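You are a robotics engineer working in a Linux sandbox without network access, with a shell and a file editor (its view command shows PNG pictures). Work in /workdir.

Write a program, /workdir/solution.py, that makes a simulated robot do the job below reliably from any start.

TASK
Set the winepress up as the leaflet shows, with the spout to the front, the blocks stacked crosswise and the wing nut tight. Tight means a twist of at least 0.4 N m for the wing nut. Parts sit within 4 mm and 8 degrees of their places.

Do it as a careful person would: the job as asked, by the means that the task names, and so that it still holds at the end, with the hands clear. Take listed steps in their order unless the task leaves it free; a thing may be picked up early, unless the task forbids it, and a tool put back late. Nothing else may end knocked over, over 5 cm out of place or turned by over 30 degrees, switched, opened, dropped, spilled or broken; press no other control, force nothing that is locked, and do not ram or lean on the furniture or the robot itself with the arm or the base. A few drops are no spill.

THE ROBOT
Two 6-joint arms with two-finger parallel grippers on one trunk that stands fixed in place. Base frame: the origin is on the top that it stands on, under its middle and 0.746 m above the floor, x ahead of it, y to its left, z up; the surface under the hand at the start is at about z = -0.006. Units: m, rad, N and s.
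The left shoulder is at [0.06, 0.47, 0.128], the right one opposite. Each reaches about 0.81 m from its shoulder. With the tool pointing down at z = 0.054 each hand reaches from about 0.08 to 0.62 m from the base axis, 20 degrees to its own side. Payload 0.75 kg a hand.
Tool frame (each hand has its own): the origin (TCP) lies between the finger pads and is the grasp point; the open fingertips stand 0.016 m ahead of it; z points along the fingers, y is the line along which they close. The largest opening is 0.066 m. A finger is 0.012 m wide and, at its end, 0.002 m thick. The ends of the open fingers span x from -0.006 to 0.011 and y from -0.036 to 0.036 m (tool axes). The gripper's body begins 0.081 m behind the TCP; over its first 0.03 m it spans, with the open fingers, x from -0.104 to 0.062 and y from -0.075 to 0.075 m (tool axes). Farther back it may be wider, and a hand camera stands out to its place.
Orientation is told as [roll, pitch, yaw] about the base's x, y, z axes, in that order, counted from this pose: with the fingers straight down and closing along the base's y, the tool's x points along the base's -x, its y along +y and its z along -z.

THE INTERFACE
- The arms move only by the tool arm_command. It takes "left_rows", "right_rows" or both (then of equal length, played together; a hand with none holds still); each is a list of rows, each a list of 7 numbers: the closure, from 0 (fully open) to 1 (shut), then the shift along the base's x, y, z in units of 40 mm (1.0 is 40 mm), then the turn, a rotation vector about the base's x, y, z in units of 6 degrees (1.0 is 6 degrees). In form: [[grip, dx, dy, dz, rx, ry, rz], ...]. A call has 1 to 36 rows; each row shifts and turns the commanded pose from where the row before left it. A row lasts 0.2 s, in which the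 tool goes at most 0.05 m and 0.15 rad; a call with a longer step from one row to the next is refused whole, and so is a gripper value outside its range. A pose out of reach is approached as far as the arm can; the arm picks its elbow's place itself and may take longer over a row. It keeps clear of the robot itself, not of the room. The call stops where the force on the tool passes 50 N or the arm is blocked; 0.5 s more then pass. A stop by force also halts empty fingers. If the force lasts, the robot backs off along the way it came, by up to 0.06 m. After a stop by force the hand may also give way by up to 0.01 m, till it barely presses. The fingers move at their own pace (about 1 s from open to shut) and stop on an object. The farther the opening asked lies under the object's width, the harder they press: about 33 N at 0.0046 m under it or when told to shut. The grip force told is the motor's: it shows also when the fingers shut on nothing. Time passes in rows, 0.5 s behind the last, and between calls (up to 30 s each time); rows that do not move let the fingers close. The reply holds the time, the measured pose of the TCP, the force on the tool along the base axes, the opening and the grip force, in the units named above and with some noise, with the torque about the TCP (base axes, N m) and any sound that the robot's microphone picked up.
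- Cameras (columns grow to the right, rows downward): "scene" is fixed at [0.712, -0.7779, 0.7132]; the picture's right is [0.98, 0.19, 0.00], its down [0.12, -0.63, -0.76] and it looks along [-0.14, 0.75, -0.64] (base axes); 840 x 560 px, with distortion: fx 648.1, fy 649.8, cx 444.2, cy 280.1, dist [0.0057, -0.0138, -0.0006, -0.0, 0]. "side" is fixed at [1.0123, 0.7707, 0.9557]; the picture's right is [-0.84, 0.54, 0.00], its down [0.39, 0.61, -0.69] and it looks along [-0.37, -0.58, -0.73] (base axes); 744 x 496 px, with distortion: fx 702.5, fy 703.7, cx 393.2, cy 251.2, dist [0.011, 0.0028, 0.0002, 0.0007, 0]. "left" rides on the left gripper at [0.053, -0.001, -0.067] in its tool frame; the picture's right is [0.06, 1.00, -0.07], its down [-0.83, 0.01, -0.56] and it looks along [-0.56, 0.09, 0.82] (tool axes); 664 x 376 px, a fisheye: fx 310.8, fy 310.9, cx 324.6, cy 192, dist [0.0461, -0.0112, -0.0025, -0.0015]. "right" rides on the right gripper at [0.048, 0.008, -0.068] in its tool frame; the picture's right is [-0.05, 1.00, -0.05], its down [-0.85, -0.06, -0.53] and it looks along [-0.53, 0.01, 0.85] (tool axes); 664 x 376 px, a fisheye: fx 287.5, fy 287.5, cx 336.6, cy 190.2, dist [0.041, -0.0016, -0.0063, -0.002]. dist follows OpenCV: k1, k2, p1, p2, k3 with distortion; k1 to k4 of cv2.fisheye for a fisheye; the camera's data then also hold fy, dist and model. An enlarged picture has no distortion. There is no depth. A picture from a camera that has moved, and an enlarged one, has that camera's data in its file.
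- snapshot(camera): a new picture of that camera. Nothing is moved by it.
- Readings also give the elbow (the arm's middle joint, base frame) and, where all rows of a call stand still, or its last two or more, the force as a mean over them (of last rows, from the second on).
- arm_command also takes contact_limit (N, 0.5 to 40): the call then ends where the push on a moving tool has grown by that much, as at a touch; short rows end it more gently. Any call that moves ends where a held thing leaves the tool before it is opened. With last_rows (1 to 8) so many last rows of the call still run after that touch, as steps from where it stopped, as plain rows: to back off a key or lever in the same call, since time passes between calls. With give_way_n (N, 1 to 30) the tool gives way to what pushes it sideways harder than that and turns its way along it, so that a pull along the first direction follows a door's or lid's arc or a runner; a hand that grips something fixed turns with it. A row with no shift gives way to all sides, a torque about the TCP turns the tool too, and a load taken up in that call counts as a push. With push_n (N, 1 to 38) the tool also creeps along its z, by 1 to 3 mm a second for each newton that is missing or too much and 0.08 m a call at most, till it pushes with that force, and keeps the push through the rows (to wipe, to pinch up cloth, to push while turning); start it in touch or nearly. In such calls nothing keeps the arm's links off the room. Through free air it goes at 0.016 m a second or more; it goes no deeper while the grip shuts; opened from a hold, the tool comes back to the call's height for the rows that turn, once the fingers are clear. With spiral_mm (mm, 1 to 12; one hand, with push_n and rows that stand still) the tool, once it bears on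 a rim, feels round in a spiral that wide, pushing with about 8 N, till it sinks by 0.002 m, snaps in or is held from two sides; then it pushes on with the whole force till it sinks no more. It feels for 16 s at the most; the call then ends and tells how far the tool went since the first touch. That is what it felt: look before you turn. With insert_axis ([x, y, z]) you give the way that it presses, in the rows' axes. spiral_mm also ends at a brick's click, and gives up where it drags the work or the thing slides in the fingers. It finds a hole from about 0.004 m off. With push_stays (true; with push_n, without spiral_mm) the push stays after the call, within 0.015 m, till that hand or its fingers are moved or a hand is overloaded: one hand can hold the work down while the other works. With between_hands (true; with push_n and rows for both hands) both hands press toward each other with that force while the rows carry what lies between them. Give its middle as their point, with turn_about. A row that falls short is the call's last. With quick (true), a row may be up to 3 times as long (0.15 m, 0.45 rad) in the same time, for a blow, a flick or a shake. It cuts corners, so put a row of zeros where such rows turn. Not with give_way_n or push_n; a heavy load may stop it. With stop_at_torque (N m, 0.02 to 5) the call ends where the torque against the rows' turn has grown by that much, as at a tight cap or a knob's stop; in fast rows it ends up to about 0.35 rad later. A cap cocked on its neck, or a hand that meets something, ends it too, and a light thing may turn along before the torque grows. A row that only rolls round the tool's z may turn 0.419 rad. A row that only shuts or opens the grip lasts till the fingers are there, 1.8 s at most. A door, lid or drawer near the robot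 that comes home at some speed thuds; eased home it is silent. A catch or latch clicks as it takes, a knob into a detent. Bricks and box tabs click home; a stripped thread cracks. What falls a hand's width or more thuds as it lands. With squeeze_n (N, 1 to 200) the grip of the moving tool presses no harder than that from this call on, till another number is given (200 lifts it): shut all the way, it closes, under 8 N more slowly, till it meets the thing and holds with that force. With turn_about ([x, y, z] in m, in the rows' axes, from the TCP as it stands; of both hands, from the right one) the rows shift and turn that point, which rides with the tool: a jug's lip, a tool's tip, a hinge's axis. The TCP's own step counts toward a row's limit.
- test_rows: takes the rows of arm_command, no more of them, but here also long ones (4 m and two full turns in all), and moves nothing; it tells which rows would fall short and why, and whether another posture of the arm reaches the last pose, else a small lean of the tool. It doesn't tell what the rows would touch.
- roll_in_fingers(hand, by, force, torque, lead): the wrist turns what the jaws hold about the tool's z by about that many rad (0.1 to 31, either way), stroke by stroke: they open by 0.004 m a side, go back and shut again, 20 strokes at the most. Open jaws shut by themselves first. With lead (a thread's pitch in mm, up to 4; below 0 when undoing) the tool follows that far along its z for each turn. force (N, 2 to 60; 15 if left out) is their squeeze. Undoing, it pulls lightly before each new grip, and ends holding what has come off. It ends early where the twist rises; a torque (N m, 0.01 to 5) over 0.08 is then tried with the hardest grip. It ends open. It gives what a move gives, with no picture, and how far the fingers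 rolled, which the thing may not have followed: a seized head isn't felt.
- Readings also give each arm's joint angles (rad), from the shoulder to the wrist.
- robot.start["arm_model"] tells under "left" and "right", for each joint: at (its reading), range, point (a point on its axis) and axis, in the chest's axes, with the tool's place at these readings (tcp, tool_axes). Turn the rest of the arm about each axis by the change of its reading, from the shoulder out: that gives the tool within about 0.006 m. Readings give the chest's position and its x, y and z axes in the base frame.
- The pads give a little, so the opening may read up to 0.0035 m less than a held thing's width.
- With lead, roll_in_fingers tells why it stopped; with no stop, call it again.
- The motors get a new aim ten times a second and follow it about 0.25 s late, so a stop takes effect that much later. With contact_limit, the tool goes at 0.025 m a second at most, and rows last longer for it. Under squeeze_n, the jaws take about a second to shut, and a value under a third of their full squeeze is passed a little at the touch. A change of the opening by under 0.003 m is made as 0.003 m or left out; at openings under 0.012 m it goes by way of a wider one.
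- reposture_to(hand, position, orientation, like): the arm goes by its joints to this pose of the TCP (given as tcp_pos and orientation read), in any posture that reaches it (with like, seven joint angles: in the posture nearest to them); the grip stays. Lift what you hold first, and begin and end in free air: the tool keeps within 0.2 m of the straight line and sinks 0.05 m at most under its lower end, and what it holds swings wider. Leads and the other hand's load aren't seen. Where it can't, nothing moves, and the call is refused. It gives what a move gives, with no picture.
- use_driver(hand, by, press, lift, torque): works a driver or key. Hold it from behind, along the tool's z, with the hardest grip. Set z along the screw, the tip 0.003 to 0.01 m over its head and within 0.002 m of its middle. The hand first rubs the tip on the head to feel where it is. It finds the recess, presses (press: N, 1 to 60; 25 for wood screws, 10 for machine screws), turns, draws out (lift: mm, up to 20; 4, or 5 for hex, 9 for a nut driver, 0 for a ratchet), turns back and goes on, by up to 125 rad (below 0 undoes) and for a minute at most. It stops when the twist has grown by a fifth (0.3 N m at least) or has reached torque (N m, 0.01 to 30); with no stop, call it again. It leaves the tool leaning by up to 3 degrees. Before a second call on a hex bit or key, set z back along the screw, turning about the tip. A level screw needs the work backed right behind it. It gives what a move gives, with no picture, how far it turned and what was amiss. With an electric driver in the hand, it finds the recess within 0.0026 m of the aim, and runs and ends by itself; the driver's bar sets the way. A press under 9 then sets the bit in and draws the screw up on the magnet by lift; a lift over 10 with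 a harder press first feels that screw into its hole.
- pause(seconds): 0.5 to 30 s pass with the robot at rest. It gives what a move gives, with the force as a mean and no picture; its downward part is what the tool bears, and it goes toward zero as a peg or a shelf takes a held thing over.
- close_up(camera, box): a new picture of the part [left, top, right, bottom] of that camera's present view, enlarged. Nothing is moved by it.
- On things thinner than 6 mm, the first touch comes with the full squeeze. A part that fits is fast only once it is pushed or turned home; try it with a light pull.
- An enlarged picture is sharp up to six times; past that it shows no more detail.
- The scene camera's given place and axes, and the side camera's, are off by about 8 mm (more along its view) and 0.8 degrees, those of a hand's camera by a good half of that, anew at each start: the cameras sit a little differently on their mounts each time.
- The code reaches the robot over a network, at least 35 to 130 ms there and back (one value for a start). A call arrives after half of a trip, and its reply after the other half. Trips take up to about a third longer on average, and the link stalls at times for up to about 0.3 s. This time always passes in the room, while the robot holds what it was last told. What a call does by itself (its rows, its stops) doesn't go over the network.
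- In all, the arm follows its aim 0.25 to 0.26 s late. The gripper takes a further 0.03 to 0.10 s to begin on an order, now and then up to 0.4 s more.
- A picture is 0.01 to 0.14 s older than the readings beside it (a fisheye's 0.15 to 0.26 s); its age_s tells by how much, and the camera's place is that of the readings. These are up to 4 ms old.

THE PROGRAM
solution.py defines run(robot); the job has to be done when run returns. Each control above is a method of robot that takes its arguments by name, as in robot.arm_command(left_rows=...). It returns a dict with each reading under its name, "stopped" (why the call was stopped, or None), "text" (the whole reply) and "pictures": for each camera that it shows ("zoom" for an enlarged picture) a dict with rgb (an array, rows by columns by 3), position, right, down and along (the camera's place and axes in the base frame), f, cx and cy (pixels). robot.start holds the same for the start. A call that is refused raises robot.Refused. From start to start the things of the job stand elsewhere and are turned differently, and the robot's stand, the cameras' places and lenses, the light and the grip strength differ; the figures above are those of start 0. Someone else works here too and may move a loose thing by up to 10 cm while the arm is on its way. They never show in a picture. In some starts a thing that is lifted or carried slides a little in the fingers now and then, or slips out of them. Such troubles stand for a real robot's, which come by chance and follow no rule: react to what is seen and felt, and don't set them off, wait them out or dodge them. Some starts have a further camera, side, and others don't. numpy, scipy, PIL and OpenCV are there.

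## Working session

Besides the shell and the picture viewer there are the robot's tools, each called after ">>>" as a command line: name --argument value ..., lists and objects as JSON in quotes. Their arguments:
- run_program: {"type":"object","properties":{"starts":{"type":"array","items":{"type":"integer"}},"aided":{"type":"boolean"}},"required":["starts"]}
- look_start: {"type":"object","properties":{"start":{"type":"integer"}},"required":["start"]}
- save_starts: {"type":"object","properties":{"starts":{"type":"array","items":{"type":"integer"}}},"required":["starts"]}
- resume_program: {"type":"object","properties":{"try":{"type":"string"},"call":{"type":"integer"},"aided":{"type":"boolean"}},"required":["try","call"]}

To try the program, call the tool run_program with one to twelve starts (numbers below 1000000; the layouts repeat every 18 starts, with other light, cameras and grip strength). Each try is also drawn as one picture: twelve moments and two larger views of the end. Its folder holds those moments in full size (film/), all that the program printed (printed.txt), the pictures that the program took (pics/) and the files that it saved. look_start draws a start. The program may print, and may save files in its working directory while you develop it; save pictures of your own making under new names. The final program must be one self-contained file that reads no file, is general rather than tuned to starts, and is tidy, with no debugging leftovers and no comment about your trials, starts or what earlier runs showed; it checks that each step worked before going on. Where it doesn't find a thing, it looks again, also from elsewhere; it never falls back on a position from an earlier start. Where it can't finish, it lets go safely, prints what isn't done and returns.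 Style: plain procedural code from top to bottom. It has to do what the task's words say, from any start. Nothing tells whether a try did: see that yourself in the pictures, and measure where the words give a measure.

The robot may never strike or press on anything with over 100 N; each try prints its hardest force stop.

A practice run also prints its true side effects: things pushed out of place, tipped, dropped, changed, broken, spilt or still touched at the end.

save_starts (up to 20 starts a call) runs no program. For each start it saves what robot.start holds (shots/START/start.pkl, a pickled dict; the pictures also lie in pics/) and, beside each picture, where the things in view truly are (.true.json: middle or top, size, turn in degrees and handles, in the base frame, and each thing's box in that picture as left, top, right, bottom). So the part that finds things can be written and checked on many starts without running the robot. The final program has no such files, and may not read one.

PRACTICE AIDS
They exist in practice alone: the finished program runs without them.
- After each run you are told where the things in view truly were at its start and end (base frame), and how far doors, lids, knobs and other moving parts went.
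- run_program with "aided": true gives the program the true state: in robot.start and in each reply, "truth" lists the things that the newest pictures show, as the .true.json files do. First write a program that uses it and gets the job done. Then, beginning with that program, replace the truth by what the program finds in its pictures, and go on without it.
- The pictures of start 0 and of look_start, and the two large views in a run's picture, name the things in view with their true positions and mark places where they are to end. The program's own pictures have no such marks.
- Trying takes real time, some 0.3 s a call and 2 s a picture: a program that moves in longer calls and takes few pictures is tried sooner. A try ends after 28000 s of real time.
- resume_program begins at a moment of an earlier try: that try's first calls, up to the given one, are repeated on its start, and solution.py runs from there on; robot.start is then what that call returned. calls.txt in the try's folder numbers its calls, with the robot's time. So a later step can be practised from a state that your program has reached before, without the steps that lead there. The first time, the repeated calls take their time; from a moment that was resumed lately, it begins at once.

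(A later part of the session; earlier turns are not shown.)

```bash
cd /workdir && grep -E 'VERT|shut|drag|FAILED|JUMP|Trouble|line ' runs/029_start30/log.txt | cut -c1-220; grep ' tq ' runs/029_start30/log.txt | awk '{printf "%s ",$4}'
```

```text
c788 t1377 STEP drag (322.0, [0.481, -0.027, 0.202], -111.0, [0.498, -0.033], 0, 'bl(-1,-22 y-0) bl(-1,20 y-0) bl(-21,1 y-90) bl(20,1 y90) pl(1,1 y173) nu(0,0 y-38)')
c798 t1397   shut left 0.0169
c823 t1433 dragged (322.0, [0.446, 0.265, 0.202], -112.0, [0.463, 0.258], 0, 'bl(-1,-21 y-0) bl(-1,20 y-0) bl(-21,1 y-90) bl(20,1 y90) pl(1,0 y172) nu(-0,-0 y-38)')
c857 t1490 VERT undone (174.0, [0.446, 0.264, 0.203], -110.0, [0.463, 0.258], 0, 'bl(-2,-24 y2) bl(-2,18 y4) bl(-22,-3 y-86) bl(17,0 y93) pl(-0,-1 y177) nu(0,0 y174)')
c883 t1535 VERT undone (353.0, [0.446, 0.264, 0.204], -110.0, [0.463, 0.258], 0, 'bl(-2,-24 y2) bl(-2,18 y4) bl(-22,-3 y-86) bl(17,0 y93) pl(-0,-1 y177) nu(0,0 y-7)')
c909 t1576 VERT spun False (174.0, [0.446, 0.264, 0.203], -110.0, [0.463, 0.258], 0, 'bl(-2,-24 y2) bl(-2,18 y4) bl(-22,-3 y-86) bl(17,0 y93) pl(-0,-1 y177) nu(0,0 y174)')
c936 t1623 VERT spun False (355.0, [0.446, 0.264, 0.203], -110.0, [0.463, 0.258], 0, 'bl(-2,-24 y2) bl(-2,18 y4) bl(-22,-3 y-86) bl(17,0 y93) pl(-0,-1 y177) nu(0,0 y-5)')
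c950 t1648 VERT spun True (322.0, [0.446, 0.264, 0.202], -111.0, [0.463, 0.258], 0, 'bl(-1,-24 y3) bl(-2,18 y5) bl(-22,-2 y-85) bl(18,0 y94) pl(-0,-1 y178) nu(0,0 y-38)')
c959 t1660 VERT 5 -0.03 (322.0, [0.446, 0.264, 0.202], -111.0, [0.463, 0.258], 0, 'bl(-1,-24 y3) bl(-2,18 y5) bl(-22,-2 y-85) bl(18,0 y94) pl(-0,-1 y178) nu(0,0 y-38)')
c961 t1662 VERT 10 0.15 (321.0, [0.446, 0.264, 0.202], -111.0, [0.463, 0.258], 0, 'bl(-1,-23 y3) bl(-2,18 y5) bl(-22,-2 y-85) bl(18,0 y94) pl(-0,-1 y178) nu(0,0 y-39)')
c963 t1663 VERT 15 0.21 (315.0, [0.446, 0.264, 0.202], -111.0, [0.463, 0.258], 0, 'bl(-1,-23 y3) bl(-2,18 y5) bl(-22,-2 y-85) bl(18,0 y94) pl(-0,-1 y178) nu(0,0 y-45)')
c965 t1665 VERT 20 0.23 (310.0, [0.446, 0.264, 0.202], -111.0, [0.463, 0.258], 0, 'bl(-1,-23 y3) bl(-2,18 y5) bl(-22,-2 y-85) bl(18,0 y94) pl(-0,-1 y178) nu(0,0 y-50)')
c967 t1666 VERT 25 0.31 (306.0, [0.446, 0.264, 0.202], -111.0, [0.463, 0.258], 0, 'bl(-1,-23 y3) bl(-2,18 y5) bl(-22,-2 y-85) bl(18,0 y94) pl(-0,-1 y178) nu(0,0 y-54)')
c969 t1668 VERT 30 0.33 (301.0, [0.446, 0.264, 0.202], -111.0, [0.463, 0.258], 0, 'bl(-1,-23 y3) bl(-2,18 y5) bl(-22,-2 y-85) bl(18,0 y94) pl(-0,-1 y178) nu(0,0 y-59)')
c971 t1670 VERT 35 0.42 (296.0, [0.446, 0.264, 0.202], -111.0, [0.463, 0.258], 0, 'bl(-1,-23 y3) bl(-2,18 y5) bl(-22,-2 y-85) bl(18,0 y94) pl(-0,-0 y178) nu(0,0 y-64)')
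c973 t1671 VERT 40 0.44 (291.0, [0.446, 0.264, 0.202], -111.0, [0.463, 0.258], 0, 'bl(-1,-23 y3) bl(-2,18 y5) bl(-22,-2 y-85) bl(18,0 y93) pl(-0,-0 y177) nu(0,0 y-69)')
c975 t1673 VERT 45 0.54 (286.0, [0.446, 0.264, 0.202], -111.0, [0.463, 0.258], 0, 'bl(-1,-23 y3) bl(-2,18 y4) bl(-22,-2 y-85) bl(18,0 y93) pl(-0,-0 y177) nu(0,0 y-74)')
c977 t1675 VERT 50 0.64 (281.0, [0.446, 0.264, 0.202], -111.0, [0.463, 0.258], 0, 'bl(-1,-23 y3) bl(-2,18 y4) bl(-22,-2 y-85) bl(18,0 y93) pl(-0,-0 y177) nu(0,0 y-79)')
c979 t1676 VERT 55 0.65 (277.0, [0.446, 0.264, 0.202], -111.0, [0.463, 0.258], 0, 'bl(-1,-23 y3) bl(-2,18 y4) bl(-22,-2 y-85) bl(18,0 y93) pl(-0,-0 y177) nu(0,0 y-83)')
c981 t1678 VERT 60 0.82 (272.0, [0.446, 0.264, 0.202], -111.0, [0.463, 0.258], 0, 'bl(-1,-23 y2) bl(-2,18 y4) bl(-22,-2 y-85) bl(18,0 y93) pl(-0,-0 y177) nu(0,0 y-88)')
c983 t1680 VERT 65 0.84 (267.0, [0.446, 0.264, 0.202], -111.0, [0.463, 0.258], 0, 'bl(-2,-23 y1) bl(-2,18 y3) bl(-22,-2 y-86) bl(18,0 y92) pl(-1,-1 y176) nu(0,0 y-93)')
c985 t1681 VERT 70 1.01 (263.0, [0.446, 0.264, 0.202], -111.0, [0.463, 0.258], 0, 'bl(-2,-23 y1) bl(-2,18 y3) bl(-22,-2 y-86) bl(18,0 y92) pl(-1,-0 y176) nu(0,0 y-97)')
c988 t1686 VERT end (263.0, [0.446, 0.264, 0.202], -111.0, [0.463, 0.258], 0, 'bl(-2,-23 y1) bl(-2,18 y3) bl(-22,-2 y-86) bl(18,0 y92) pl(-1,-0 y176) nu(0,0 y-97)')
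-0.07 -0.04 0.02 0.00 0.05 0.03 0.06 0.01 0.00 0.02 0.01 0.01 0.00 0.03 0.02 0.05 0.02 -0.01 -0.06 -0.04 -0.09 -0.01 0.01 0.01 -0.03 0.01 0.01 -0.00 0.01 0.02 0.05 0.00 0.01 -0.01 -0.03 0.00 0.01 -0.10 -0.01 -0.03 0.06 0.13 0.18 -0.04 -0.03 0.15 0.21 0.23 0.31 0.33 0.42 0.44 0.54 0.64 0.65 0.82 0.84 1.01 
```

```bash
cd /workdir && export OMP_NUM_THREADS=1 OPENBLAS_NUM_THREADS=1; W=170 ./lg 029_start30 823 857; cat > tmp/t17.py <<'EOF'
exec(open('/workdir/dev/off.py').read())
restore('029_start30',823)
for c,kw,r,h in rows('029_start30'):
    if 823<c<856 and 'left_rows' in kw:
        state['reply']=r; print(c,len(kw['left_rows']),read_joints('left')/DEG,motor_torques('left'),(apply(tool('left'),PAD)-place('nut')[:3,3])*1e3)
EOF
python3 tmp/t17.py
```

```text
c823 dragged (322.0, [0.446, 0.265, 0.202], -112.0, [0.463, 0.258], 0, 'bl(-1,-21 y-0) bl(-1,20 y-0) bl(-21,1 y-90) bl(20,1 y90) pl(1,0 y172) nu(-0,-0 y-38)')
c824 travel right [1.6 0.7 -7.7 -0.5 0.3 0.0 ]
c825 look right stand:54 pan:54 basket:46 m1:26 m2:26 b1:52 b2:41 b3:53 plate:50 nut:53 | stand true [0.0 0.0 0.] y-0 t0 err [-0.0 -0.0 -0.] y0 t0
c827 travel left [3.8 -2.0 -4.4 1.2 0.8 -0.7]
c828 look left stand:81 pan:81 basket:60 m1:36 m2:62 b1:56 b3:52 b4:46 plate:71 nut:64 | stand true [0.0 0.0 0.] y-0 t0 err [0.0 -0.0 0.] y0 t0
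c830 glide left [0.2 0.9 0.4 -0.2 -0.0 -0.0 ]
c852 glide left [-0.6 0.5 1.7 -0.2 -0.1 0.4]
c853 glide left [0.4 0.6 -2.1 -0.0 0.2 0.1]
c856 look left stand:84 pan:84 basket:52 m1:29 b1:27 b2:19 b4:5 plate:33 nut:69 | stand true [0.0 0.0 0.] y-0 t0 err [-0.0 -0.0 0.] y0 t0
c856 look right stand:64 pan:63 basket:57 m1:48 m2:13 b1:35 b2:42 b3:50 b4:18 plate:48 nut:64 | stand true [0.0 0.0 0.] y-0 t0 err [0.0 -0.0 0.] y0 t0
c856 look scene stand:66 pan:66 basket:61 m1:59 m2:15 b1:33 b2:33 b3:54 b4:6 plate:38 nut:64 | stand true [0.0 0.0 0.] y-0 t0 err [0.0 -0.0 -0.] y0 t0
c857 VERT undone (174.0, [0.446, 0.264, 0.203], -110.0, [0.463, 0.258], 0, 'bl(-2,-24 y2) bl(-2,18 y4) bl(-22,-3 y-86) bl(17,0 y93) pl(-0,-1 y177) nu(0,0 y174)')
826 3 [  4.34   8.7  114.66 -40.21  61.17 111.65] [ 0.03 -2.81 -1.07  0.09 -0.    0.01] [ -13.68  118.3  -106.09]
827 21 [-29.05  19.    60.47   2.21 101.45   3.19] [-0.31  1.83  1.34  0.13 -0.45 -0.05] [ 3.49 -1.59 52.73]
829 17 [-28.76  16.66  64.73   0.35  99.27  94.82] [ 0.14 -2.92  0.05 -0.1   0.09  0.03] [-1.75 -0.45 48.78]
830 5 [-28.91  15.28  71.19   1.28  93.02  94.75] [-0.22 -3.18  1.14  0.09 -0.39 -0.03] [-0.19  1.21 25.74]
831 5 [-29.11  15.74  71.25   1.85  93.02  82.6 ] [-0.26  1.57 -0.93  0.11  0.1  -0.05] [-0.1   1.7  21.93]
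832 5 [-29.34  15.64  70.86   1.82  93.18  70.3 ] [-0.34  1.37 -1.6   0.03  0.37 -0.03] [-1.07 -0.09 24.72]
833 5 [-29.25  15.92  70.38   1.6   93.4   58.76] [ 0.26  1.6  -1.65  0.07  0.17 -0.05] [-0.69 -0.7  25.13]
834 5 [-29.15  16.    70.22   1.79  93.8   46.9 ] [ 0.04  2.68 -1.25  0.11  0.37 -0.18] [-1.35  0.82 25.33]
835 5 [-29.08  16.03  70.14   1.75  93.14  34.12] [ 0.07  1.57 -1.54  0.12 -0.45 -0.03] [ 0.65 -0.39 25.49]
836 5 [-28.99  16.12  69.91   1.65  93.59  23.03] [ 0.04  1.84 -1.25 -0.14  0.39 -0.13] [-0.37 -0.13 26.01]
837 5 [-29.    16.12  69.96   1.69  93.59  10.82] [ 0.25  1.91  1.05  0.11  0.14 -0.09] [-0.91 -0.4  25.71]
838 5 [-29.    16.15  70.04   1.9   93.33  -0.98] [ 0.03  2.    1.07  0.2  -0.41 -0.07] [-0.19 -0.6  25.07]
839 5 [-28.95  16.11  70.11   1.82  93.55 -13.14] [ 0.16  1.43  1.28  0.19 -0.37 -0.1 ] [-1.33 -0.61 25.  ]
840 5 [-28.81  16.09  70.16   1.64  93.51 -25.22] [ 0.32  2.31  0.46 -0.04 -0.32 -0.1 ] [-1.2  -0.88 24.91]
841 5 [-28.76  15.72  70.2    1.7   93.35 -36.8 ] [ 0.23 -3.1   0.82  0.12 -0.07 -0.1 ] [-0.98 -0.91 27.57]
842 5 [-28.67  16.19  70.13   1.59  93.67 -48.98] [ 0.35  2.23 -0.1   0.02  0.4  -0.05] [-0.88 -1.19 24.32]
843 5 [-28.62  15.68  70.4    1.57  93.31 -60.73] [ 0.56 -3.45  0.73  0.13 -0.2  -0.09] [-0.7  -1.28 26.8 ]
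844 5 [-28.65  15.28  71.09   1.73  92.81 -73.07] [ 0.51 -2.95  1.22  0.05 -0.34 -0.09] [-1.03 -0.96 26.27]
845 5 [-28.61  15.73  70.5    1.63  93.91 -84.71] [ 0.82  2.06 -1.21 -0.09  0.47 -0.1 ] [-1.79 -0.68 25.91]
846 5 [-28.61  15.21  71.36   1.88  92.74 -96.9 ] [ 0.26 -3.68  0.94  0.16 -0.41 -0.1 ] [-0.17 -0.46 25.36]
847 5 [ -28.65   15.17   71.42    1.79   92.82 -109.15] [ 0.31 -3.65  0.02 -0.03  0.15 -0.11] [-0.37 -0.91 25.38]
848 5 [ -28.54   15.18   71.32    1.56   93.22 -120.45] [ 0.28 -3.46  0.55  0.09  0.48 -0.11] [-0.73 -0.33 25.81]
849 5 [ -28.57   15.15   71.36    1.49   93.23 -132.58] [ 0.39 -2.83  0.48 -0.11  0.05 -0.09] [-0.52 -0.61 25.82]
850 5 [ -28.61   14.56   72.26    1.52   92.46 -144.73] [ 0.64 -3.09  1.14 -0.11 -0.05 -0.09] [-0.97 -0.   25.63]
851 5 [ -28.77   15.16   71.6     1.86   93.07 -157.01] [ 0.42  1.73 -0.67 -0.14  0.11 -0.03] [ 0.28 -0.02 24.48]
852 9 [ -28.41   14.75   71.7     1.4    93.03 -137.13] [ 0.13 -3.22  0.95 -0.08 -0.09  0.05] [-0.76  0.73 27.04]
853 5 [ -28.33   15.61   66.97    1.35   97.26 -136.72] [-0.02  1.92 -1.4   0.15  0.38  0.03] [ 0.13  0.81 45.23]
```

```bash
cd /workdir && export OMP_NUM_THREADS=1 OPENBLAS_NUM_THREADS=1 && python3 - <<'EOF'
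exec(open('/workdir/dev/ed.py').read())
p='/workdir/src/h_nut.py'; s=open(p).read()
s=s[:s.index('def over_nut(')]+'''def over_nut(hand, roll, height=0.0):
    """The upright tool on the spindle's axis, its wrist rolled clockwise by so much and its fingers so far over the wings' middle."""
    centre = place("nut")[:3, 3]
    pose = frame(centre + (0.027 * scale() + height) * Z) @ pointing(bearing(hand, centre) - roll, 0) @ frame(-PAD)
    return eased(hand, pose) if height else pose


def watch_nut(hand, *further):
    """Makes sure that the nut has turned with the fingers, and sees whether the press has too."""
    loosen(["nut"], [0.0002, 0.0002, 0.0002, 0.004, 0.004, 0.1])
    loosen(stack(), [0.001, 0.001, 0, 0.002, 0.002, 0.03])
    if follow(["stand"], views_of("stand", hand, *further, radius=0.2)).get("nut", 0) < GOOD_MATCH:
        raise Trouble("the nut has not turned with the fingers")


def wind(hand, seated):
    """Turns the nut through one stroke of the wrist, with the open fingers against both wings. Gives the torques felt.

    The stroke ends where the nut seats. Once it has, it ends at twice the torque asked or where the whole press turns.
    """
    first = (bearing(hand, place("nut")[:3, 3]) - heading(place("nut")) + 10 * DEG) % np.pi - 160 * DEG
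    step, limit = (5 * DEG, 2 * TIGHT) if seated else (14 * DEG, SEATED)
    drive(hand, route(hand, [read_joints(hand), joints_for(hand, over_nut(hand, first, OVER_WINGS))], 0.03))
    settle(hand, over_nut(hand, first), 0.0015)
    before, torques = place("stand"), []
    for roll in np.arange(first + 30 * DEG, 160 * DEG, step):
        glide(hand, over_nut(hand, roll), 0.05)
        torques.append((motor_torques(hand) - torque_bounds(hand, read_joints(hand))[1])[5])
        state["belief"]["nut"] = nudged(place("nut"), -np.clip(roll - first - 39 * DEG, 0, step) * np.array([0, 0, PITCH, 0, 0, 1]))
        if seated:
            watch_nut(hand, "scene")
        if torques[-1] > limit or abs(difference(place("stand"), before)[5]) > 7 * DEG:
            break
    glide(hand, over_nut(hand, roll - 20 * DEG))
    glide(hand, over_nut(hand, roll - 20 * DEG, OVER_WINGS))
    watch_nut(hand, other(hand), "scene")
    return torques


def tighten():
    """Winds the nut down to the plate and on until it has taken well over the torque asked."""
    hand, torques = slide_under_wrist(), [0.0]
    stand_by(other(hand), [over_nut(hand, 0)])
    open_to(hand, FULL_OPENING)
    travel(hand, over_nut(hand, 0, OVER_WINGS + 0.01))
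    find_again("stand", hand)
    check_turn("nut", views_of("nut", hand, other(hand), "scene"))
    for _ in range(20):
        torques = wind(hand, torques[-1] > SEATED)
        if np.count_nonzero(np.array(torques) > 1.35 * TIGHT) > 1:
            if difference(place("nut"), place("plate"))[2] > 0.023 * scale() + 0.003:
                raise Trouble("the nut binds above the plate")
            return
    raise Trouble("the nut does not take the torque that makes it tight")
'''
open(p,'w').write(s)
sub('''TIGHT = 0.4
''','''OVER_WINGS = 0.023
SEATED, TIGHT = 0.16, 0.4
''')
sub('''        attempt(screw_down)
''','')
sub('''def release(hand, name):''','''def back_off(hand):
    """Draws the fingers away, as far as the arm's reach allows."""
    poses = nudged(tool(hand), np.array([[1], [0.7], [0.4]]) * difference(backed_off(tool(hand)), tool(hand)))
    glide(hand, poses[np.isfinite(strain(joints_for(hand, poses), spare=0)).argmax()])


def release(hand, name):''')
sub('''    open_to(hand, opening_for(name))
    glide(hand, backed_off(tool(hand)))''','''    open_to(hand, opening_for(name))
    back_off(hand)''')
sub('''            glide(hand, backed_off(tool(hand)))''','''            back_off(hand)''')
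sub('''    glide(hand, backed_off(tool(hand)))''','''    back_off(hand)''')
EOF
sed -i "s/for _n in ('slide_under_wrist','screw_down','tighten')/for _n in ('tighten',)/" dev/hooks.py
cat >> dev/hooks.py <<'EOF'
def _st(): return [(t['centre'][:2],t['yaw'],t['tilt']) for t in TRUTH[0] or [] if t['name']=='winepress stand']
wrap('wind',lambda r,h,s:log('WIND',h,int(s),' '.join('%.0f'%(x*100) for x in r),'gap %.1f'%((difference(place('nut'),place('plate'))[2]-.023*scale())*1e3),'yaw %.0f'%(heading(place('nut'))/DEG),tyaw('wing nut'),_st(),stack_truth()))
wrap('slide_stand',lambda r,c,h,g,w:log('SLID %.1f'%c,h,mm(difference(w[-1],w[0])).round(),'miss',mm(difference(place('stand'),w[-1])).round(),_st(),stack_truth()))
EOF
cat dev/fake.py; grep -n "backed_off(tool" src/*
```

```text
# fake.py N...: runs the whole program with perfect arms and sight (planning and control flow only)
exec(open('dev/off.py').read())
class Refused(Exception): pass
def setq(h,q):
    p=links(h,q)[2]; r={k:v for k,v in state['reply'].items() if k not in HANDS}
    state['reply']=dict(r,**{f'{h}_tcp_pos':p[:3,3],f'{h}_orientation':Rotation.from_matrix((p@FINGERS_DOWN)[:3,:3]).as_euler('xyz'),f'{h}_joint angles':np.insert(q*JOINT_SIGNS[h],2,0)})
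def drive(h,path): assert np.isfinite(np.array(path)).all(),'nan path'; setq(h,np.array(path[-1])); N[0]+=1
def send(h,steps):
    state['reply']=dict(state['reply'],**{f'{h}_finger_gap':max((1-state['closure'][h])*.066,WIDTHS[kind(G[0])][0]*scale()-.001 if G[0] else 0)})
_grasp=grasp; G=[None]; N=[0]; OUT=[]
def grasp(n,h,g):
    G[0]=n; OUT.append(f"{'>' if carrier(n) else n[:2]}{h[0].upper()}{np.degrees(np.arccos(min(1,-g[2,2]))):.0f}")
    q=joints_for(h,np.array([place(n)@g,backed_off(place(n)@g)])); 
    for k in known(THINGS[1:]):
        if k!=n:
            c,r=body(h,q,opening_for(n)); d=(cKDTree(apply(place(k),skin(k))).query(c)[0]-r).min()
            if d<.006 and n not in stack(): OUT.append(f'<{k[:2]}{"*"*(k in stack())}{d*1e3:.0f}>')
    try: _grasp(n,h,g)
    finally: G[0]=None
_put_down=put_down
def put_down(*a): OUT.append('~'); _put_down(*a)
_best=best_plan
def best_plan(*a):
    r=_best(*a)
    if r[0]>4: OUT.append('(%.1f)'%r[0])
    return r
_rtc=ready_to_crank
def ready_to_crank(h,t,a): OUT.append(f'crank{h[0].upper()}{t[1]/DEG:.0f}'); _rtc(h,t,a)
def picture(c,*a): return dict(camera=c,reply=state['reply'])
def learn(v,*a):
    m=dict.fromkeys(known(THINGS[2:]),.7); state['matches'].update(m); return m
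def fit(*a): pass
def jumped(*a): return {}
CR=[0]
_crank=crank
def crank(h,s,a,b): CR[0]=b-np.sign(a-b)*WING_LEAD; _crank(h,s,a,b)
def best_turned(n,p,v): return p@about(Z,CR[0]-heading(p)) if n=='nut' else p
def prepared(*a): pass
def weigh(h): pass
def paleness(v): return [2,1,1]
def find_things(*a):
    state['belief']['size'][0]=s
    for k in THINGS[2:]:
        if not known([k]): assume(k,T[k][0],[.001]*6)
def find_board(v): assume('board',T['board'][0],[.001]*6)
def find_leaflet(v): assume('leaflet',T['leaflet'][0],[.001]*6)
def follow_nut(t,*c):
    t=min(t,max(nut_gap()+.0005,0)/PITCH); state['belief']['nut']=nudged(place('nut'),-t*np.array([0,0,PITCH,0,0,1])); return t
TW=[0]
def twist_on(h,o):
    TW[0]+=1
    if TW[0]>7:
        p=place('stand'); m=p@about(Z,-4.5*DEG)@inverse(p)
        for k in stack(): state['belief'][k]=m@place(k)
    return min(TW[0]*.12,.9)
def fake(n):
    global T,s
    st,T,s=start_of(n); t=time.time(); OUT.clear(); N[0]=TW[0]=0
    run(types.SimpleNamespace(start=st,Refused=Refused)); _print(n,*OUT,N[0],'moves %.0fs'%(time.time()-t),flush=True)
_print=print
def print(a): OUT.append('OK' if 'is set up' in a else '['+a+']')
exec(open(os.environ['PATCH']).read() if 'PATCH' in os.environ else '')
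if __name__=='__main__':
    for n in sys.argv[1:]: fake(int(n))
src/f_plan.py:85:    ways = [joints, joints_for(hand, backed_off(tools))] + [joints_for(hand, raised(tools, height)) for height in np.arange(rise, 0, -0.05)]
src/g_skills.py:144:    poses = nudged(tool(hand), np.array([[1], [0.7], [0.4]]) * difference(backed_off(tool(hand)), tool(hand)))
src/h_nut.py:26:        total = costs + strain(joints_for(hand, np.concatenate([tools, backed_off(tools)]))).max(0) + 12 * abs(angle)
```

```bash
cd /workdir && export OMP_NUM_THREADS=1 OPENBLAS_NUM_THREADS=1 && python3 - <<'EOF'
exec(open('/workdir/dev/ed.py').read())
redef('tighten','''
def tighten():
    """Winds the nut down to the plate and on. Tells whether it took more than the torque asked before the press turned along."""
    hand, torques = slide_under_wrist(), [0.0]
    stand_by(other(hand), [over_nut(hand, 0)])
    open_to(hand, FULL_OPENING)
    travel(hand, over_nut(hand, 0, OVER_WINGS + 0.01))
    find_again("stand", hand)
    check_turn("nut", views_of("nut", hand, other(hand), "scene"))
    before = place("stand")
    for _ in range(24):
        torques = wind(hand, torques[-1] > SEATED)
        if np.count_nonzero(np.array(torques) > 1.25 * TIGHT) > 1:
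            return difference(place("nut"), place("plate"))[2] < 0.023 * scale() + 0.003
        if abs(difference(place("stand"), before)[5]) > 18 * DEG:
            break
    return False
''')
sub('''        attempt(tighten)
        tight = True
''','''        tight = attempt(tighten)
''')
p='/workdir/dev/fake.py'; s=open(p).read()
a=s.index('_rtc=ready'); b=s.index('def picture'); s=s[:a]+s[b:]
a=s.index('CR=[0]'); b=s.index('def prepared'); s=s[:a]+'''def best_turned(n,p,v):
    if n!='nut' or n in stack(): return p
    OUT.append('point'); h=min(HANDS,key=lambda h:norm(p[:3,3]-SHOULDER[h])); return p@about(Z,bearing(h,p[:3,3])-heading(p))
'''+s[b:]
a=s.index('def follow_nut'); b=s.index('def fake'); s=s[:a]+'''TW=[0]
def motor_torques(h): return np.r_[0,0,0,0,0,.08+max(0,-(difference(place('nut'),place('plate'))[2]-.023*scale())/PITCH/DEG*.012)]
'''+s[b:]
open(p,'w').write(s)
EOF
(python3 dev/fake.py 0 1 2 3 4 5 6 7 8 > tmp/f1.txt 2>&1 &  sleep 3; timeout 570 python3 dev/fake.py 9 10 11 12 13 14 15 16 17 > tmp/f2.txt 2>&1; wait); cat tmp/f1.txt tmp/f2.txt
```

```text
0 stR52 paR45 baL45 moR45 moR52 blL45 (4.0) blL52 >R45 blL52 blL37 plL61 nuR45 stL52 OK 362 moves 70s
1 stL52 paR45 >L45 baL45 (4.3) moR0 (4.2) ~ moR45 (5.9) moR45 (5.1) >L45 blL30 blL52 blL52 blL52 plL52 (11.2) point nuR45 stL52 OK 380 moves 46s
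2 stL52 paR45 baL45 (4.2) moR0 (4.1) ~ moR45 (6.5) moR27 (6.3) ~ moL52 moR45 blL52 blL52 blL52 blL52 >R45 plL37 nuR61 stL52 OK 395 moves 62s
3 stL52 paR37 baL45 moR30 moR45 blL27 blL45 blL37 blL45 plL45 nuR45 stL37 OK 370 moves 41s
4 stL52 paR45 baL45 (5.4) moR45 (4.7) >L45 (7.5) moR27 (6.3) ~ moL45 blL37 blL37 blL27 blL52 plL52 nuR52 stL37 OK 388 moves 49s
5 paR45 baL45 (6.7) moR29 (4.4) ~ moR45 (5.2) moR45 (4.5) >L45 (5.3) blL15 ~ blL52 blL52 blL52 (4.2) blL0 (4.0) ~ blL61 plL45 nuR45 stL37 OK 384 moves 75s
6 stL52 paR45 baL45 moR52 moR45 blL27 blL37 blL52 blL52 >R52 plL45 nuR45 <pa*5> stL37 OK 377 moves 45s
7 (4.7) (14.6) (4.7) blL52 >R61 ~ stR52 paR45 baL45 moR45 moR37 blL27 blL37 blL52 blR61 plL37 nuR52 stR52 OK 383 moves 58s
8 stL52 paR45 baL45 moR45 (6.1) moR45 (5.1) ~ moL52 moR45 (5.3) blL15 ~ blL45 blL37 (4.2) blL15 ~ blL52 blL52 plL45 nuR52 stL52 OK 409 moves 74s
9 stR52 paR37 <mo6> baL52 moR38 moR30 blL37 blL45 (5.8) blL15 (5.8) ~ blL52 >R45 blL52 >R45 plL52 nuR45 stL37 OK 390 moves 60s
10 stL52 paR45 >L45 baL45 (10.1) moR25 (7.9) ~ moR61 (7.0) moR46 (5.2) >L45 blL27 blL37 blL45 blL52 plL52 nuR61 stL45 OK 391 moves 48s
11 stL52 paR45 baL45 (6.2) moR18 (5.1) ~ moL37 (4.9) moR27 (4.6) ~ moL37 blL37 blL52 blL52 blL52 plL37 nuR45 <pa*4> <bl*5> stR37 OK 389 moves 48s
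12 stR52 paR45 baL52 (6.1) moR52 (5.3) >L45 (5.3) moR45 (4.6) >L45 blL45 >R45 blL45 >R45 blL52 blL45 <pl5> plL52 (inf) point nuR45 stL37 OK 393 moves 40s
13 (15.0) (13.2) stL52 paR45 >L45 baL45 moR52 moR53 (12.4) blL29 <pa*4> blL27 blL52 (7.0) blL15 (6.2) ~ blL52 >R61 blL61 plL52 nuR61 stR37 OK 399 moves 76s
14 stR52 paR45 baL45 moR45 moR45 blL52 blL52 blL52 (5.8) blL0 (5.3) ~ blL61 plL37 nuR45 stL52 OK 366 moves 60s
15 stL52 paR45 >L37 baL45 (5.3) moR52 (4.2) >L45 (5.7) moR0 (5.5) ~ moL45 blL15 blL45 blL52 blL52 plL37 (inf) point nuR52 stL37 OK 395 moves 52s
16 (8.6) blL52 <bl4> ~ stR52 paR37 (4.9) baL52 (4.0) >R52 moR52 <nu5> (8.1) moR45 (6.5) (7.0) blL52 (5.1) ~ blL52 blL45 >R45 blL61 blL52 >R45 plL61 nuR37 stR52 OK 397 moves 76s
17 stL52 paR45 baL45 (5.8) moR52 (4.3) >L45 (7.7) moR48 (6.2) >L45 blL37 blL52 blL37 blL45 plL37 nuR52 stL52 OK 385 moves 47s
```

```bash
cd /workdir && export OMP_NUM_THREADS=1 OPENBLAS_NUM_THREADS=1; cp -r src tmp/src_bak4; python3 build.py dev/tools.py dev/hooks.py; python3 -c "import ast;ast.parse(open('solution.py').read())"; cat dev/judge.py
```

```text
# judge.py RUNPREFIX: true errors of the parts at the end (aided runs)
import sys,glob,pickle,re
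exec(open('/workdir/dev/sol.py').read()); exec(open('/workdir/dev/tools.py').read())
def judge(things,s=None):
    T,s=true_poses(things,s); S=inverse(T['stand'][0]); o=[]; state['belief']={'size':[s]}; ok=True
    for step in SEAT:
        what='block' if step in('lower','upper') else step; mid=np.array([v[1] for v in TRUE.values() if v[0]==what][0])*s/1e3
        for slot in places(step):
            c=[(norm((apply(S@p,mid)-apply(g,mid))*[1,1,what!='nut'])*1e3,abs(wrapped(heading(S@p)-heading(g)))/DEG*(what not in('nut','plate')),t) for k,(p,t) in T.items() if kind(k)==what for g in slot]
            d,a,t=min(c,key=lambda c:c[0]+c[1]) if c else (-1,0,0); bad=d>4 or a>8 or t>8; ok&=not bad
            o.append(f"{step[:2]} {d:.1f}"+(f'/{a:.0f}' if a>1.5 else '')+(f't{t}' if t else '')+'!'*int(bad))
    return ('OK  ' if ok else 'BAD ')+' '.join(o)+(' gap %.1f'%((T['nut'][0][2,3]-T['plate'][0][2,3]-.023*s)*1e3) if 'nut' in T and 'plate' in T else '')
if __name__=='__main__':
  for d in sorted(glob.glob(f'/workdir/runs/{sys.argv[1]}*')):
    best=[]
    for f in sorted(glob.glob(d+'/p*.pkl'))[-3:]:
        t=pickle.load(open(f,'rb'))['truth'] or []
        best+=[x for x in t if not any(x['name']==y['name'] and norm(np.subtract(x['centre'],y['centre']))<.004 for y in best)]
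    print(d[14:],judge(best),open(d+'/log.txt').read().split()[-1]+'s')
```

>>> run_program --starts '[54,55,56,57,58,59]' --aided true

```text
start 54: the program ran to its end; ended at 1366 s after 800 calls; force stops 0; side effects: none; picture: runs/030_start54/film.png
truly, at the start (base frame, m): winepress stand middle [0.538, -0.009, 0.104], turned 5.0 degrees; juice pan middle [0.444, -0.222, 0.018], turned 35.0 degrees; pulp basket middle [0.449, 0.2, 0.04], turned -92.0 degrees; half moon board middle [0.401, -0.367, 0.019], turned 171.0 degrees; half moon board middle [0.49, -0.36, 0.019], turned 34.0 degrees; press block middle [0.582, 0.139, 0.014], turned 179.0 degrees; press block middle [0.57, 0.207, 0.014], turned -11.0 degrees; press block middle [0.596, 0.249, 0.014], turned -4.0 degrees; press block middle [0.591, 0.343, 0.014], turned 160.0 degrees; pressure plate middle [0.563, 0.424, 0.012], turned 142.0 degrees; wing nut middle [0.608, -0.147, 0.021], turned -43.0 degrees; yellow t-shirt middle [0.456, 0.736, 0.026], its own corners (two of the hem, then the upper outer ends) [[0.535, 0.738, -0.005], [0.462, 0.732, -0.005], [0.41, 0.836, -0.005], [0.508, 0.657, -0.005]], the middle of its top edge [0.373, 0.761, -0.001], 21% lying open; winepress leaflet middle [0.221, 0.088, 0.126], turned 84.0 degrees; winepress work board middle [0.508, -0.005, -0.001], turned 88.0 degrees
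truly, at the end (base frame, m): winepress stand middle [0.449, 0.308, 0.104], turned -7.0 degrees; juice pan middle [0.446, 0.278, 0.049], turned -7.0 degrees; pulp basket middle [0.447, 0.288, 0.075], turned -7.0 degrees; half moon board middle [0.47, 0.286, 0.107], turned -7.0 degrees; half moon board middle [0.425, 0.292, 0.107], turned 173.0 degrees; press block middle [0.45, 0.309, 0.13], turned 172.0 degrees; press block middle [0.444, 0.269, 0.13], turned 173.0 degrees; press block middle [0.468, 0.286, 0.148], turned -98.0 degrees; press block middle [0.427, 0.293, 0.148], turned 82.0 degrees; pressure plate middle [0.447, 0.29, 0.168], turned 9.0 degrees; wing nut middle [0.447, 0.291, 0.195], turned -17.0 degrees; winepress leaflet middle [0.221, 0.088, 0.126], turned 84.0 degrees; winepress work board middle [0.506, 0.027, -0.001], turned 88.0 degrees
The winepress is set up and its wing nut is tight.

start 55: the program ran to its end; ended at 1105 s after 715 calls; force stops 0; side effects: none; picture: runs/030_start55/film.png
truly, at the start (base frame, m): winepress stand middle [0.458, 0.004, 0.111], turned 95.0 degrees; juice pan middle [0.473, -0.166, 0.023], turned -61.0 degrees; pulp basket middle [0.432, 0.199, 0.046], turned -62.0 degrees; half moon board middle [0.45, -0.406, 0.019], turned -4.0 degrees; half moon board middle [0.533, -0.329, 0.024], turned 44.0 degrees; press block middle [0.576, 0.19, 0.02], turned -166.0 degrees; press block middle [0.548, 0.223, 0.02], turned 14.0 degrees; press block middle [0.538, 0.297, 0.02], turned 13.0 degrees; press block middle [0.555, 0.365, 0.02], turned 23.0 degrees; pressure plate middle [0.379, 0.353, 0.021], turned 72.0 degrees; wing nut middle [0.6, -0.121, 0.026], turned 135.0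 degrees; winepress leaflet middle [0.21, -0.077, 0.132], turned 98.0 degrees; winepress work board middle [0.505, 0.026, 0.005], turned 93.0 degrees
truly, at the end (base frame, m): winepress stand middle [0.449, 0.122, 0.111], turned 53.0 degrees; juice pan middle [0.473, 0.104, 0.055], turned 53.0 degrees; pulp basket middle [0.463, 0.111, 0.081], turned -128.0 degrees; half moon board middle [0.477, 0.129, 0.114], turned 52.0 degrees; half moon board middle [0.449, 0.092, 0.114], turned -127.0 degrees; press block middle [0.446, 0.123, 0.137], turned 53.0 degrees; press block middle [0.481, 0.096, 0.137], turned -127.0 degrees; press block middle [0.476, 0.127, 0.156], turned -37.0 degrees; press block middle [0.451, 0.094, 0.156], turned 143.0 degrees; pressure plate middle [0.464, 0.111, 0.176], turned -58.0 degrees; wing nut middle [0.463, 0.112, 0.213], turned 23.0 degrees; winepress leaflet middle [0.21, -0.077, 0.132], turned 98.0 degrees; winepress work board middle [0.505, 0.026, 0.005], turned 93.0 degrees
Mishap: row 1 steps farther than a row can; nothing moved.
Mishap: row 1 steps farther than a row can; nothing moved.
Mishap: the right arm stopped: stopped in row 3 (right hand): the held thing left the tool; the commanded pose is now the measured one.
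Mishap: the left arm stopped: stopped in row 14 (left hand): the held thing left the tool; the commanded pose is now the measured one.
Mishap: the stand is not where it was.
Mishap: the stand is not where it was.
Mishap: the stand is not where it was.
Mishap: the stand is not where it was.
Mishap: the stand is not where it was.
Mishap: the stand is not where it was.
Giving up: the stand is not where it was.
Not done: the lower blocks in place, the wing nut tight.

start 56: the program ran to its end; ended at 1745 s after 988 calls; force stops 0; side effects: none; picture: runs/030_start56/film.png
truly, at the start (base frame, m): winepress stand middle [0.453, 0.081, 0.107], turned 110.0 degrees; juice pan middle [0.454, -0.16, 0.019], turned 143.0 degrees; pulp basket middle [0.424, 0.268, 0.041], turned -81.0 degrees; half moon board middle [0.49, -0.353, 0.018], turned 150.0 degrees; half moon board middle [0.622, -0.329, 0.02], turned 61.0 degrees; press block middle [0.552, 0.234, 0.015], turned -5.0 degrees; press block middle [0.583, 0.277, 0.015], turned -169.0 degrees; press block middle [0.579, 0.326, 0.015], turned -176.0 degrees; press block middle [0.546, 0.382, 0.015], turned -165.0 degrees; pressure plate middle [0.469, 0.507, 0.011], turned 156.0 degrees; wing nut middle [0.607, -0.092, 0.022], turned 97.0 degrees; yellow t-shirt middle [0.389, 0.785, 0.026], its own corners (two of the hem, then the upper outer ends) [[0.468, 0.792, -0.004], [0.396, 0.782, -0.004], [0.337, 0.882, -0.005], [0.446, 0.71, -0.005]], the middle of its top edge [0.305, 0.805, -0.001], 21% lying open
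truly, at the end (base frame, m): winepress stand middle [0.413, 0.228, 0.107], turned 120.0 degrees; juice pan middle [0.44, 0.241, 0.051], turned 119.0 degrees; pulp basket middle [0.43, 0.234, 0.077], turned -61.0 degrees; half moon board middle [0.418, 0.255, 0.11], turned 119.0 degrees; half moon board middle [0.441, 0.215, 0.11], turned -61.0 degrees; press block middle [0.45, 0.246, 0.133], turned -61.0 degrees; press block middle [0.412, 0.224, 0.133], turned 119.0 degrees; press block middle [0.421, 0.252, 0.152], turned -151.0 degrees; press block middle [0.44, 0.218, 0.152], turned 30.0 degrees; pressure plate middle [0.43, 0.236, 0.173], turned 79.0 degrees; wing nut middle [0.429, 0.237, 0.2], turned 86.0 degrees; winepress leaflet middle [0.202, 0.016, 0.127], turned 99.0 degrees; winepress work board middle [0.493, 0.132, 0.0], turned 91.0 degrees
Mishap: no free way for the left arm.
Mishap: no free way for the left arm.
Mishap: no free way for the left arm.
Mishap: no free way for the left arm.
Mishap: no free way for the left arm.
Mishap: the plate is not where it was.
Mishap: out of the right arm's reach.
Mishap: the left arm stopped: stopped in row 17 (left hand): the held thing left the tool; the commanded pose is now the measured one.
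Mishap: the stand is not where it was.
The winepress is set up and its wing nut is tight.

start 57: the program ran to its end; ended at 1715 s after 1033 calls; force stops 0; side effects: none; picture: runs/030_start57/film.png
truly, at the start (base frame, m): winepress stand middle [0.456, -0.024, 0.11], turned -3.0 degrees; juice pan middle [0.397, -0.271, 0.017], turned 124.0 degrees; pulp basket middle [0.433, 0.183, 0.04], turned -66.0 degrees; half moon board middle [0.317, -0.407, 0.017], turned -37.0 degrees; half moon board middle [0.555, -0.423, 0.017], turned -141.0 degrees; press block middle [0.544, 0.118, 0.013], turned 0.0 degrees; press block middle [0.554, 0.16, 0.013], turned 1.0 degrees; press block middle [0.545, 0.2, 0.013], turned -2.0 degrees; press block middle [0.549, 0.31, 0.013], turned -138.0 degrees; pressure plate middle [0.375, 0.389, 0.008], turned -144.0 degrees; wing nut middle [0.562, -0.216, 0.019], turned -34.0 degrees; winepress leaflet middle [0.171, -0.053, 0.123], turned 87.0 degrees; yellow t-shirt middle [0.395, 0.684, 0.023], its own corners (two of the hem, then the upper outer ends) [[0.474, 0.687, -0.008], [0.402, 0.68, -0.008], [0.349, 0.784, -0.008], [0.448, 0.606, -0.008]], the middle of its top edge [0.312, 0.709, -0.004], 21% lying open; winepress work board middle [0.463, -0.048, -0.003], turned 88.0 degrees
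truly, at the end (base frame, m): winepress stand middle [0.399, 0.218, 0.11], turned 0.0 degrees; juice pan middle [0.4, 0.185, 0.05], turned 1.0 degrees; pulp basket middle [0.4, 0.197, 0.078], turned -5.0 degrees; half moon board middle [0.376, 0.197, 0.112], turned -179.0 degrees; half moon board middle [0.424, 0.197, 0.112], turned 0.0 degrees; press block middle [0.38, 0.195, 0.157], turned 91.0 degrees; press block middle [0.4, 0.217, 0.137], turned 1.0 degrees; press block middle [0.4, 0.174, 0.137], turned 1.0 degrees; press block middle [0.422, 0.196, 0.157], turned 91.0 degrees; pressure plate middle [0.4, 0.198, 0.178], turned 143.0 degrees; wing nut middle [0.399, 0.199, 0.207], turned -106.0 degrees; winepress leaflet middle [0.171, -0.053, 0.123], turned 87.0 degrees; winepress work board middle [0.463, -0.046, -0.003], turned 88.0 degrees
Mishap: the fingers did not close on the block.
Mishap: the moon does not go down to its place.
Mishap: the fingers did not close on the block.
Mishap: the fingers did not close on the block.
Mishap: the fingers did not close on the block.
Mishap: the block is not where it was.
Not done: the upper blocks in place.

start 58: the program ran to its end; ended at 1552 s after 907 calls; force stops 0; side effects: none; picture: runs/030_start58/film.png
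truly, at the start (base frame, m): winepress stand middle [0.512, -0.009, 0.109], turned 88.0 degrees; juice pan middle [0.469, -0.185, 0.018], turned 134.0 degrees; pulp basket middle [0.423, 0.228, 0.041], turned 10.0 degrees; half moon board middle [0.456, -0.37, 0.019], turned 138.0 degrees; half moon board middle [0.587, -0.409, 0.008], turned 111.0 degrees; press block middle [0.583, 0.185, 0.015], turned -5.0 degrees; press block middle [0.584, 0.232, 0.015], turned 168.0 degrees; press block middle [0.574, 0.274, 0.015], turned 1.0 degrees; press block middle [0.557, 0.307, 0.015], turned 178.0 degrees; pressure plate middle [0.548, 0.434, 0.011], turned -133.0 degrees; wing nut middle [0.619, -0.199, 0.021], turned -78.0 degrees; winepress leaflet middle [0.191, 0.059, 0.126], turned 94.0 degrees; winepress work board middle [0.506, 0.014, -0.001], turned 91.0 degrees
truly, at the end (base frame, m): winepress stand middle [0.426, -0.226, 0.109], turned 43.0 degrees; juice pan middle [0.447, -0.248, 0.051], turned 43.0 degrees; pulp basket middle [0.438, -0.238, 0.078], turned -136.0 degrees; half moon board middle [0.421, -0.254, 0.112], turned -136.0 degrees; half moon board middle [0.456, -0.221, 0.112], turned 44.0 degrees; press block middle [0.422, -0.223, 0.136], turned -136.0 degrees; press block middle [0.451, -0.254, 0.136], turned -136.0 degrees; press block middle [0.453, -0.223, 0.155], turned -46.0 degrees; press block middle [0.424, -0.253, 0.155], turned 134.0 degrees; pressure plate middle [0.437, -0.24, 0.176], turned 120.0 degrees; wing nut middle [0.439, -0.24, 0.204], turned 75.0 degrees; winepress leaflet middle [0.191, 0.059, 0.126], turned 94.0 degrees; winepress work board middle [0.506, 0.013, -0.001], turned 91.0 degrees
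Mishap: the fingers did not close on the moon.
Mishap: the moon is not where it was.
Mishap: the left arm stopped: stopped in row 8 (left hand): the held thing left the tool; the commanded pose is now the measured one.
The winepress is set up and its wing nut is tight.

start 59: the program ran to its end; ended at 1462 s after 906 calls; force stops 0; side effects: none; picture: runs/030_start59/film.png
truly, at the start (base frame, m): winepress stand middle [0.437, 0.007, 0.112], turned 92.0 degrees; juice pan middle [0.443, -0.211, 0.022], turned -34.0 degrees; pulp basket middle [0.375, 0.232, 0.045], turned 124.0 degrees; half moon board middle [0.405, -0.383, 0.023], turned -157.0 degrees; half moon board middle [0.617, -0.29, 0.023], turned -171.0 degrees; press block middle [0.532, 0.137, 0.018], turned -169.0 degrees; press block middle [0.523, 0.215, 0.018], turned 1.0 degrees; press block middle [0.54, 0.28, 0.018], turned 169.0 degrees; press block middle [0.517, 0.335, 0.018], turned -22.0 degrees; pressure plate middle [0.374, 0.376, 0.02], turned 38.0 degrees; wing nut middle [0.619, -0.133, 0.025], turned -81.0 degrees; winepress leaflet middle [0.195, -0.057, 0.13], turned 91.0 degrees; winepress work board middle [0.486, 0.003, 0.003], turned 96.0 degrees
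truly, at the end (base frame, m): winepress stand middle [0.407, 0.223, 0.112], turned 85.0 degrees; juice pan middle [0.438, 0.221, 0.055], turned 85.0 degrees; pulp basket middle [0.424, 0.222, 0.082], turned 84.0 degrees; half moon board middle [0.426, 0.244, 0.115], turned 88.0 degrees; half moon board middle [0.424, 0.197, 0.115], turned -92.0 degrees; press block middle [0.446, 0.218, 0.139], turned 85.0 degrees; press block middle [0.404, 0.222, 0.139], turned -95.0 degrees; press block middle [0.428, 0.241, 0.158], turned 174.0 degrees; press block middle [0.423, 0.2, 0.158], turned -6.0 degrees; pressure plate middle [0.424, 0.221, 0.179], turned -75.0 degrees; wing nut middle [0.425, 0.222, 0.207], turned -120.0 degrees; winepress leaflet middle [0.192, -0.055, 0.13], turned 92.0 degrees; winepress work board middle [0.458, 0.212, 0.003], turned 92.0 degrees
The winepress is set up and its wing nut is tight.
```

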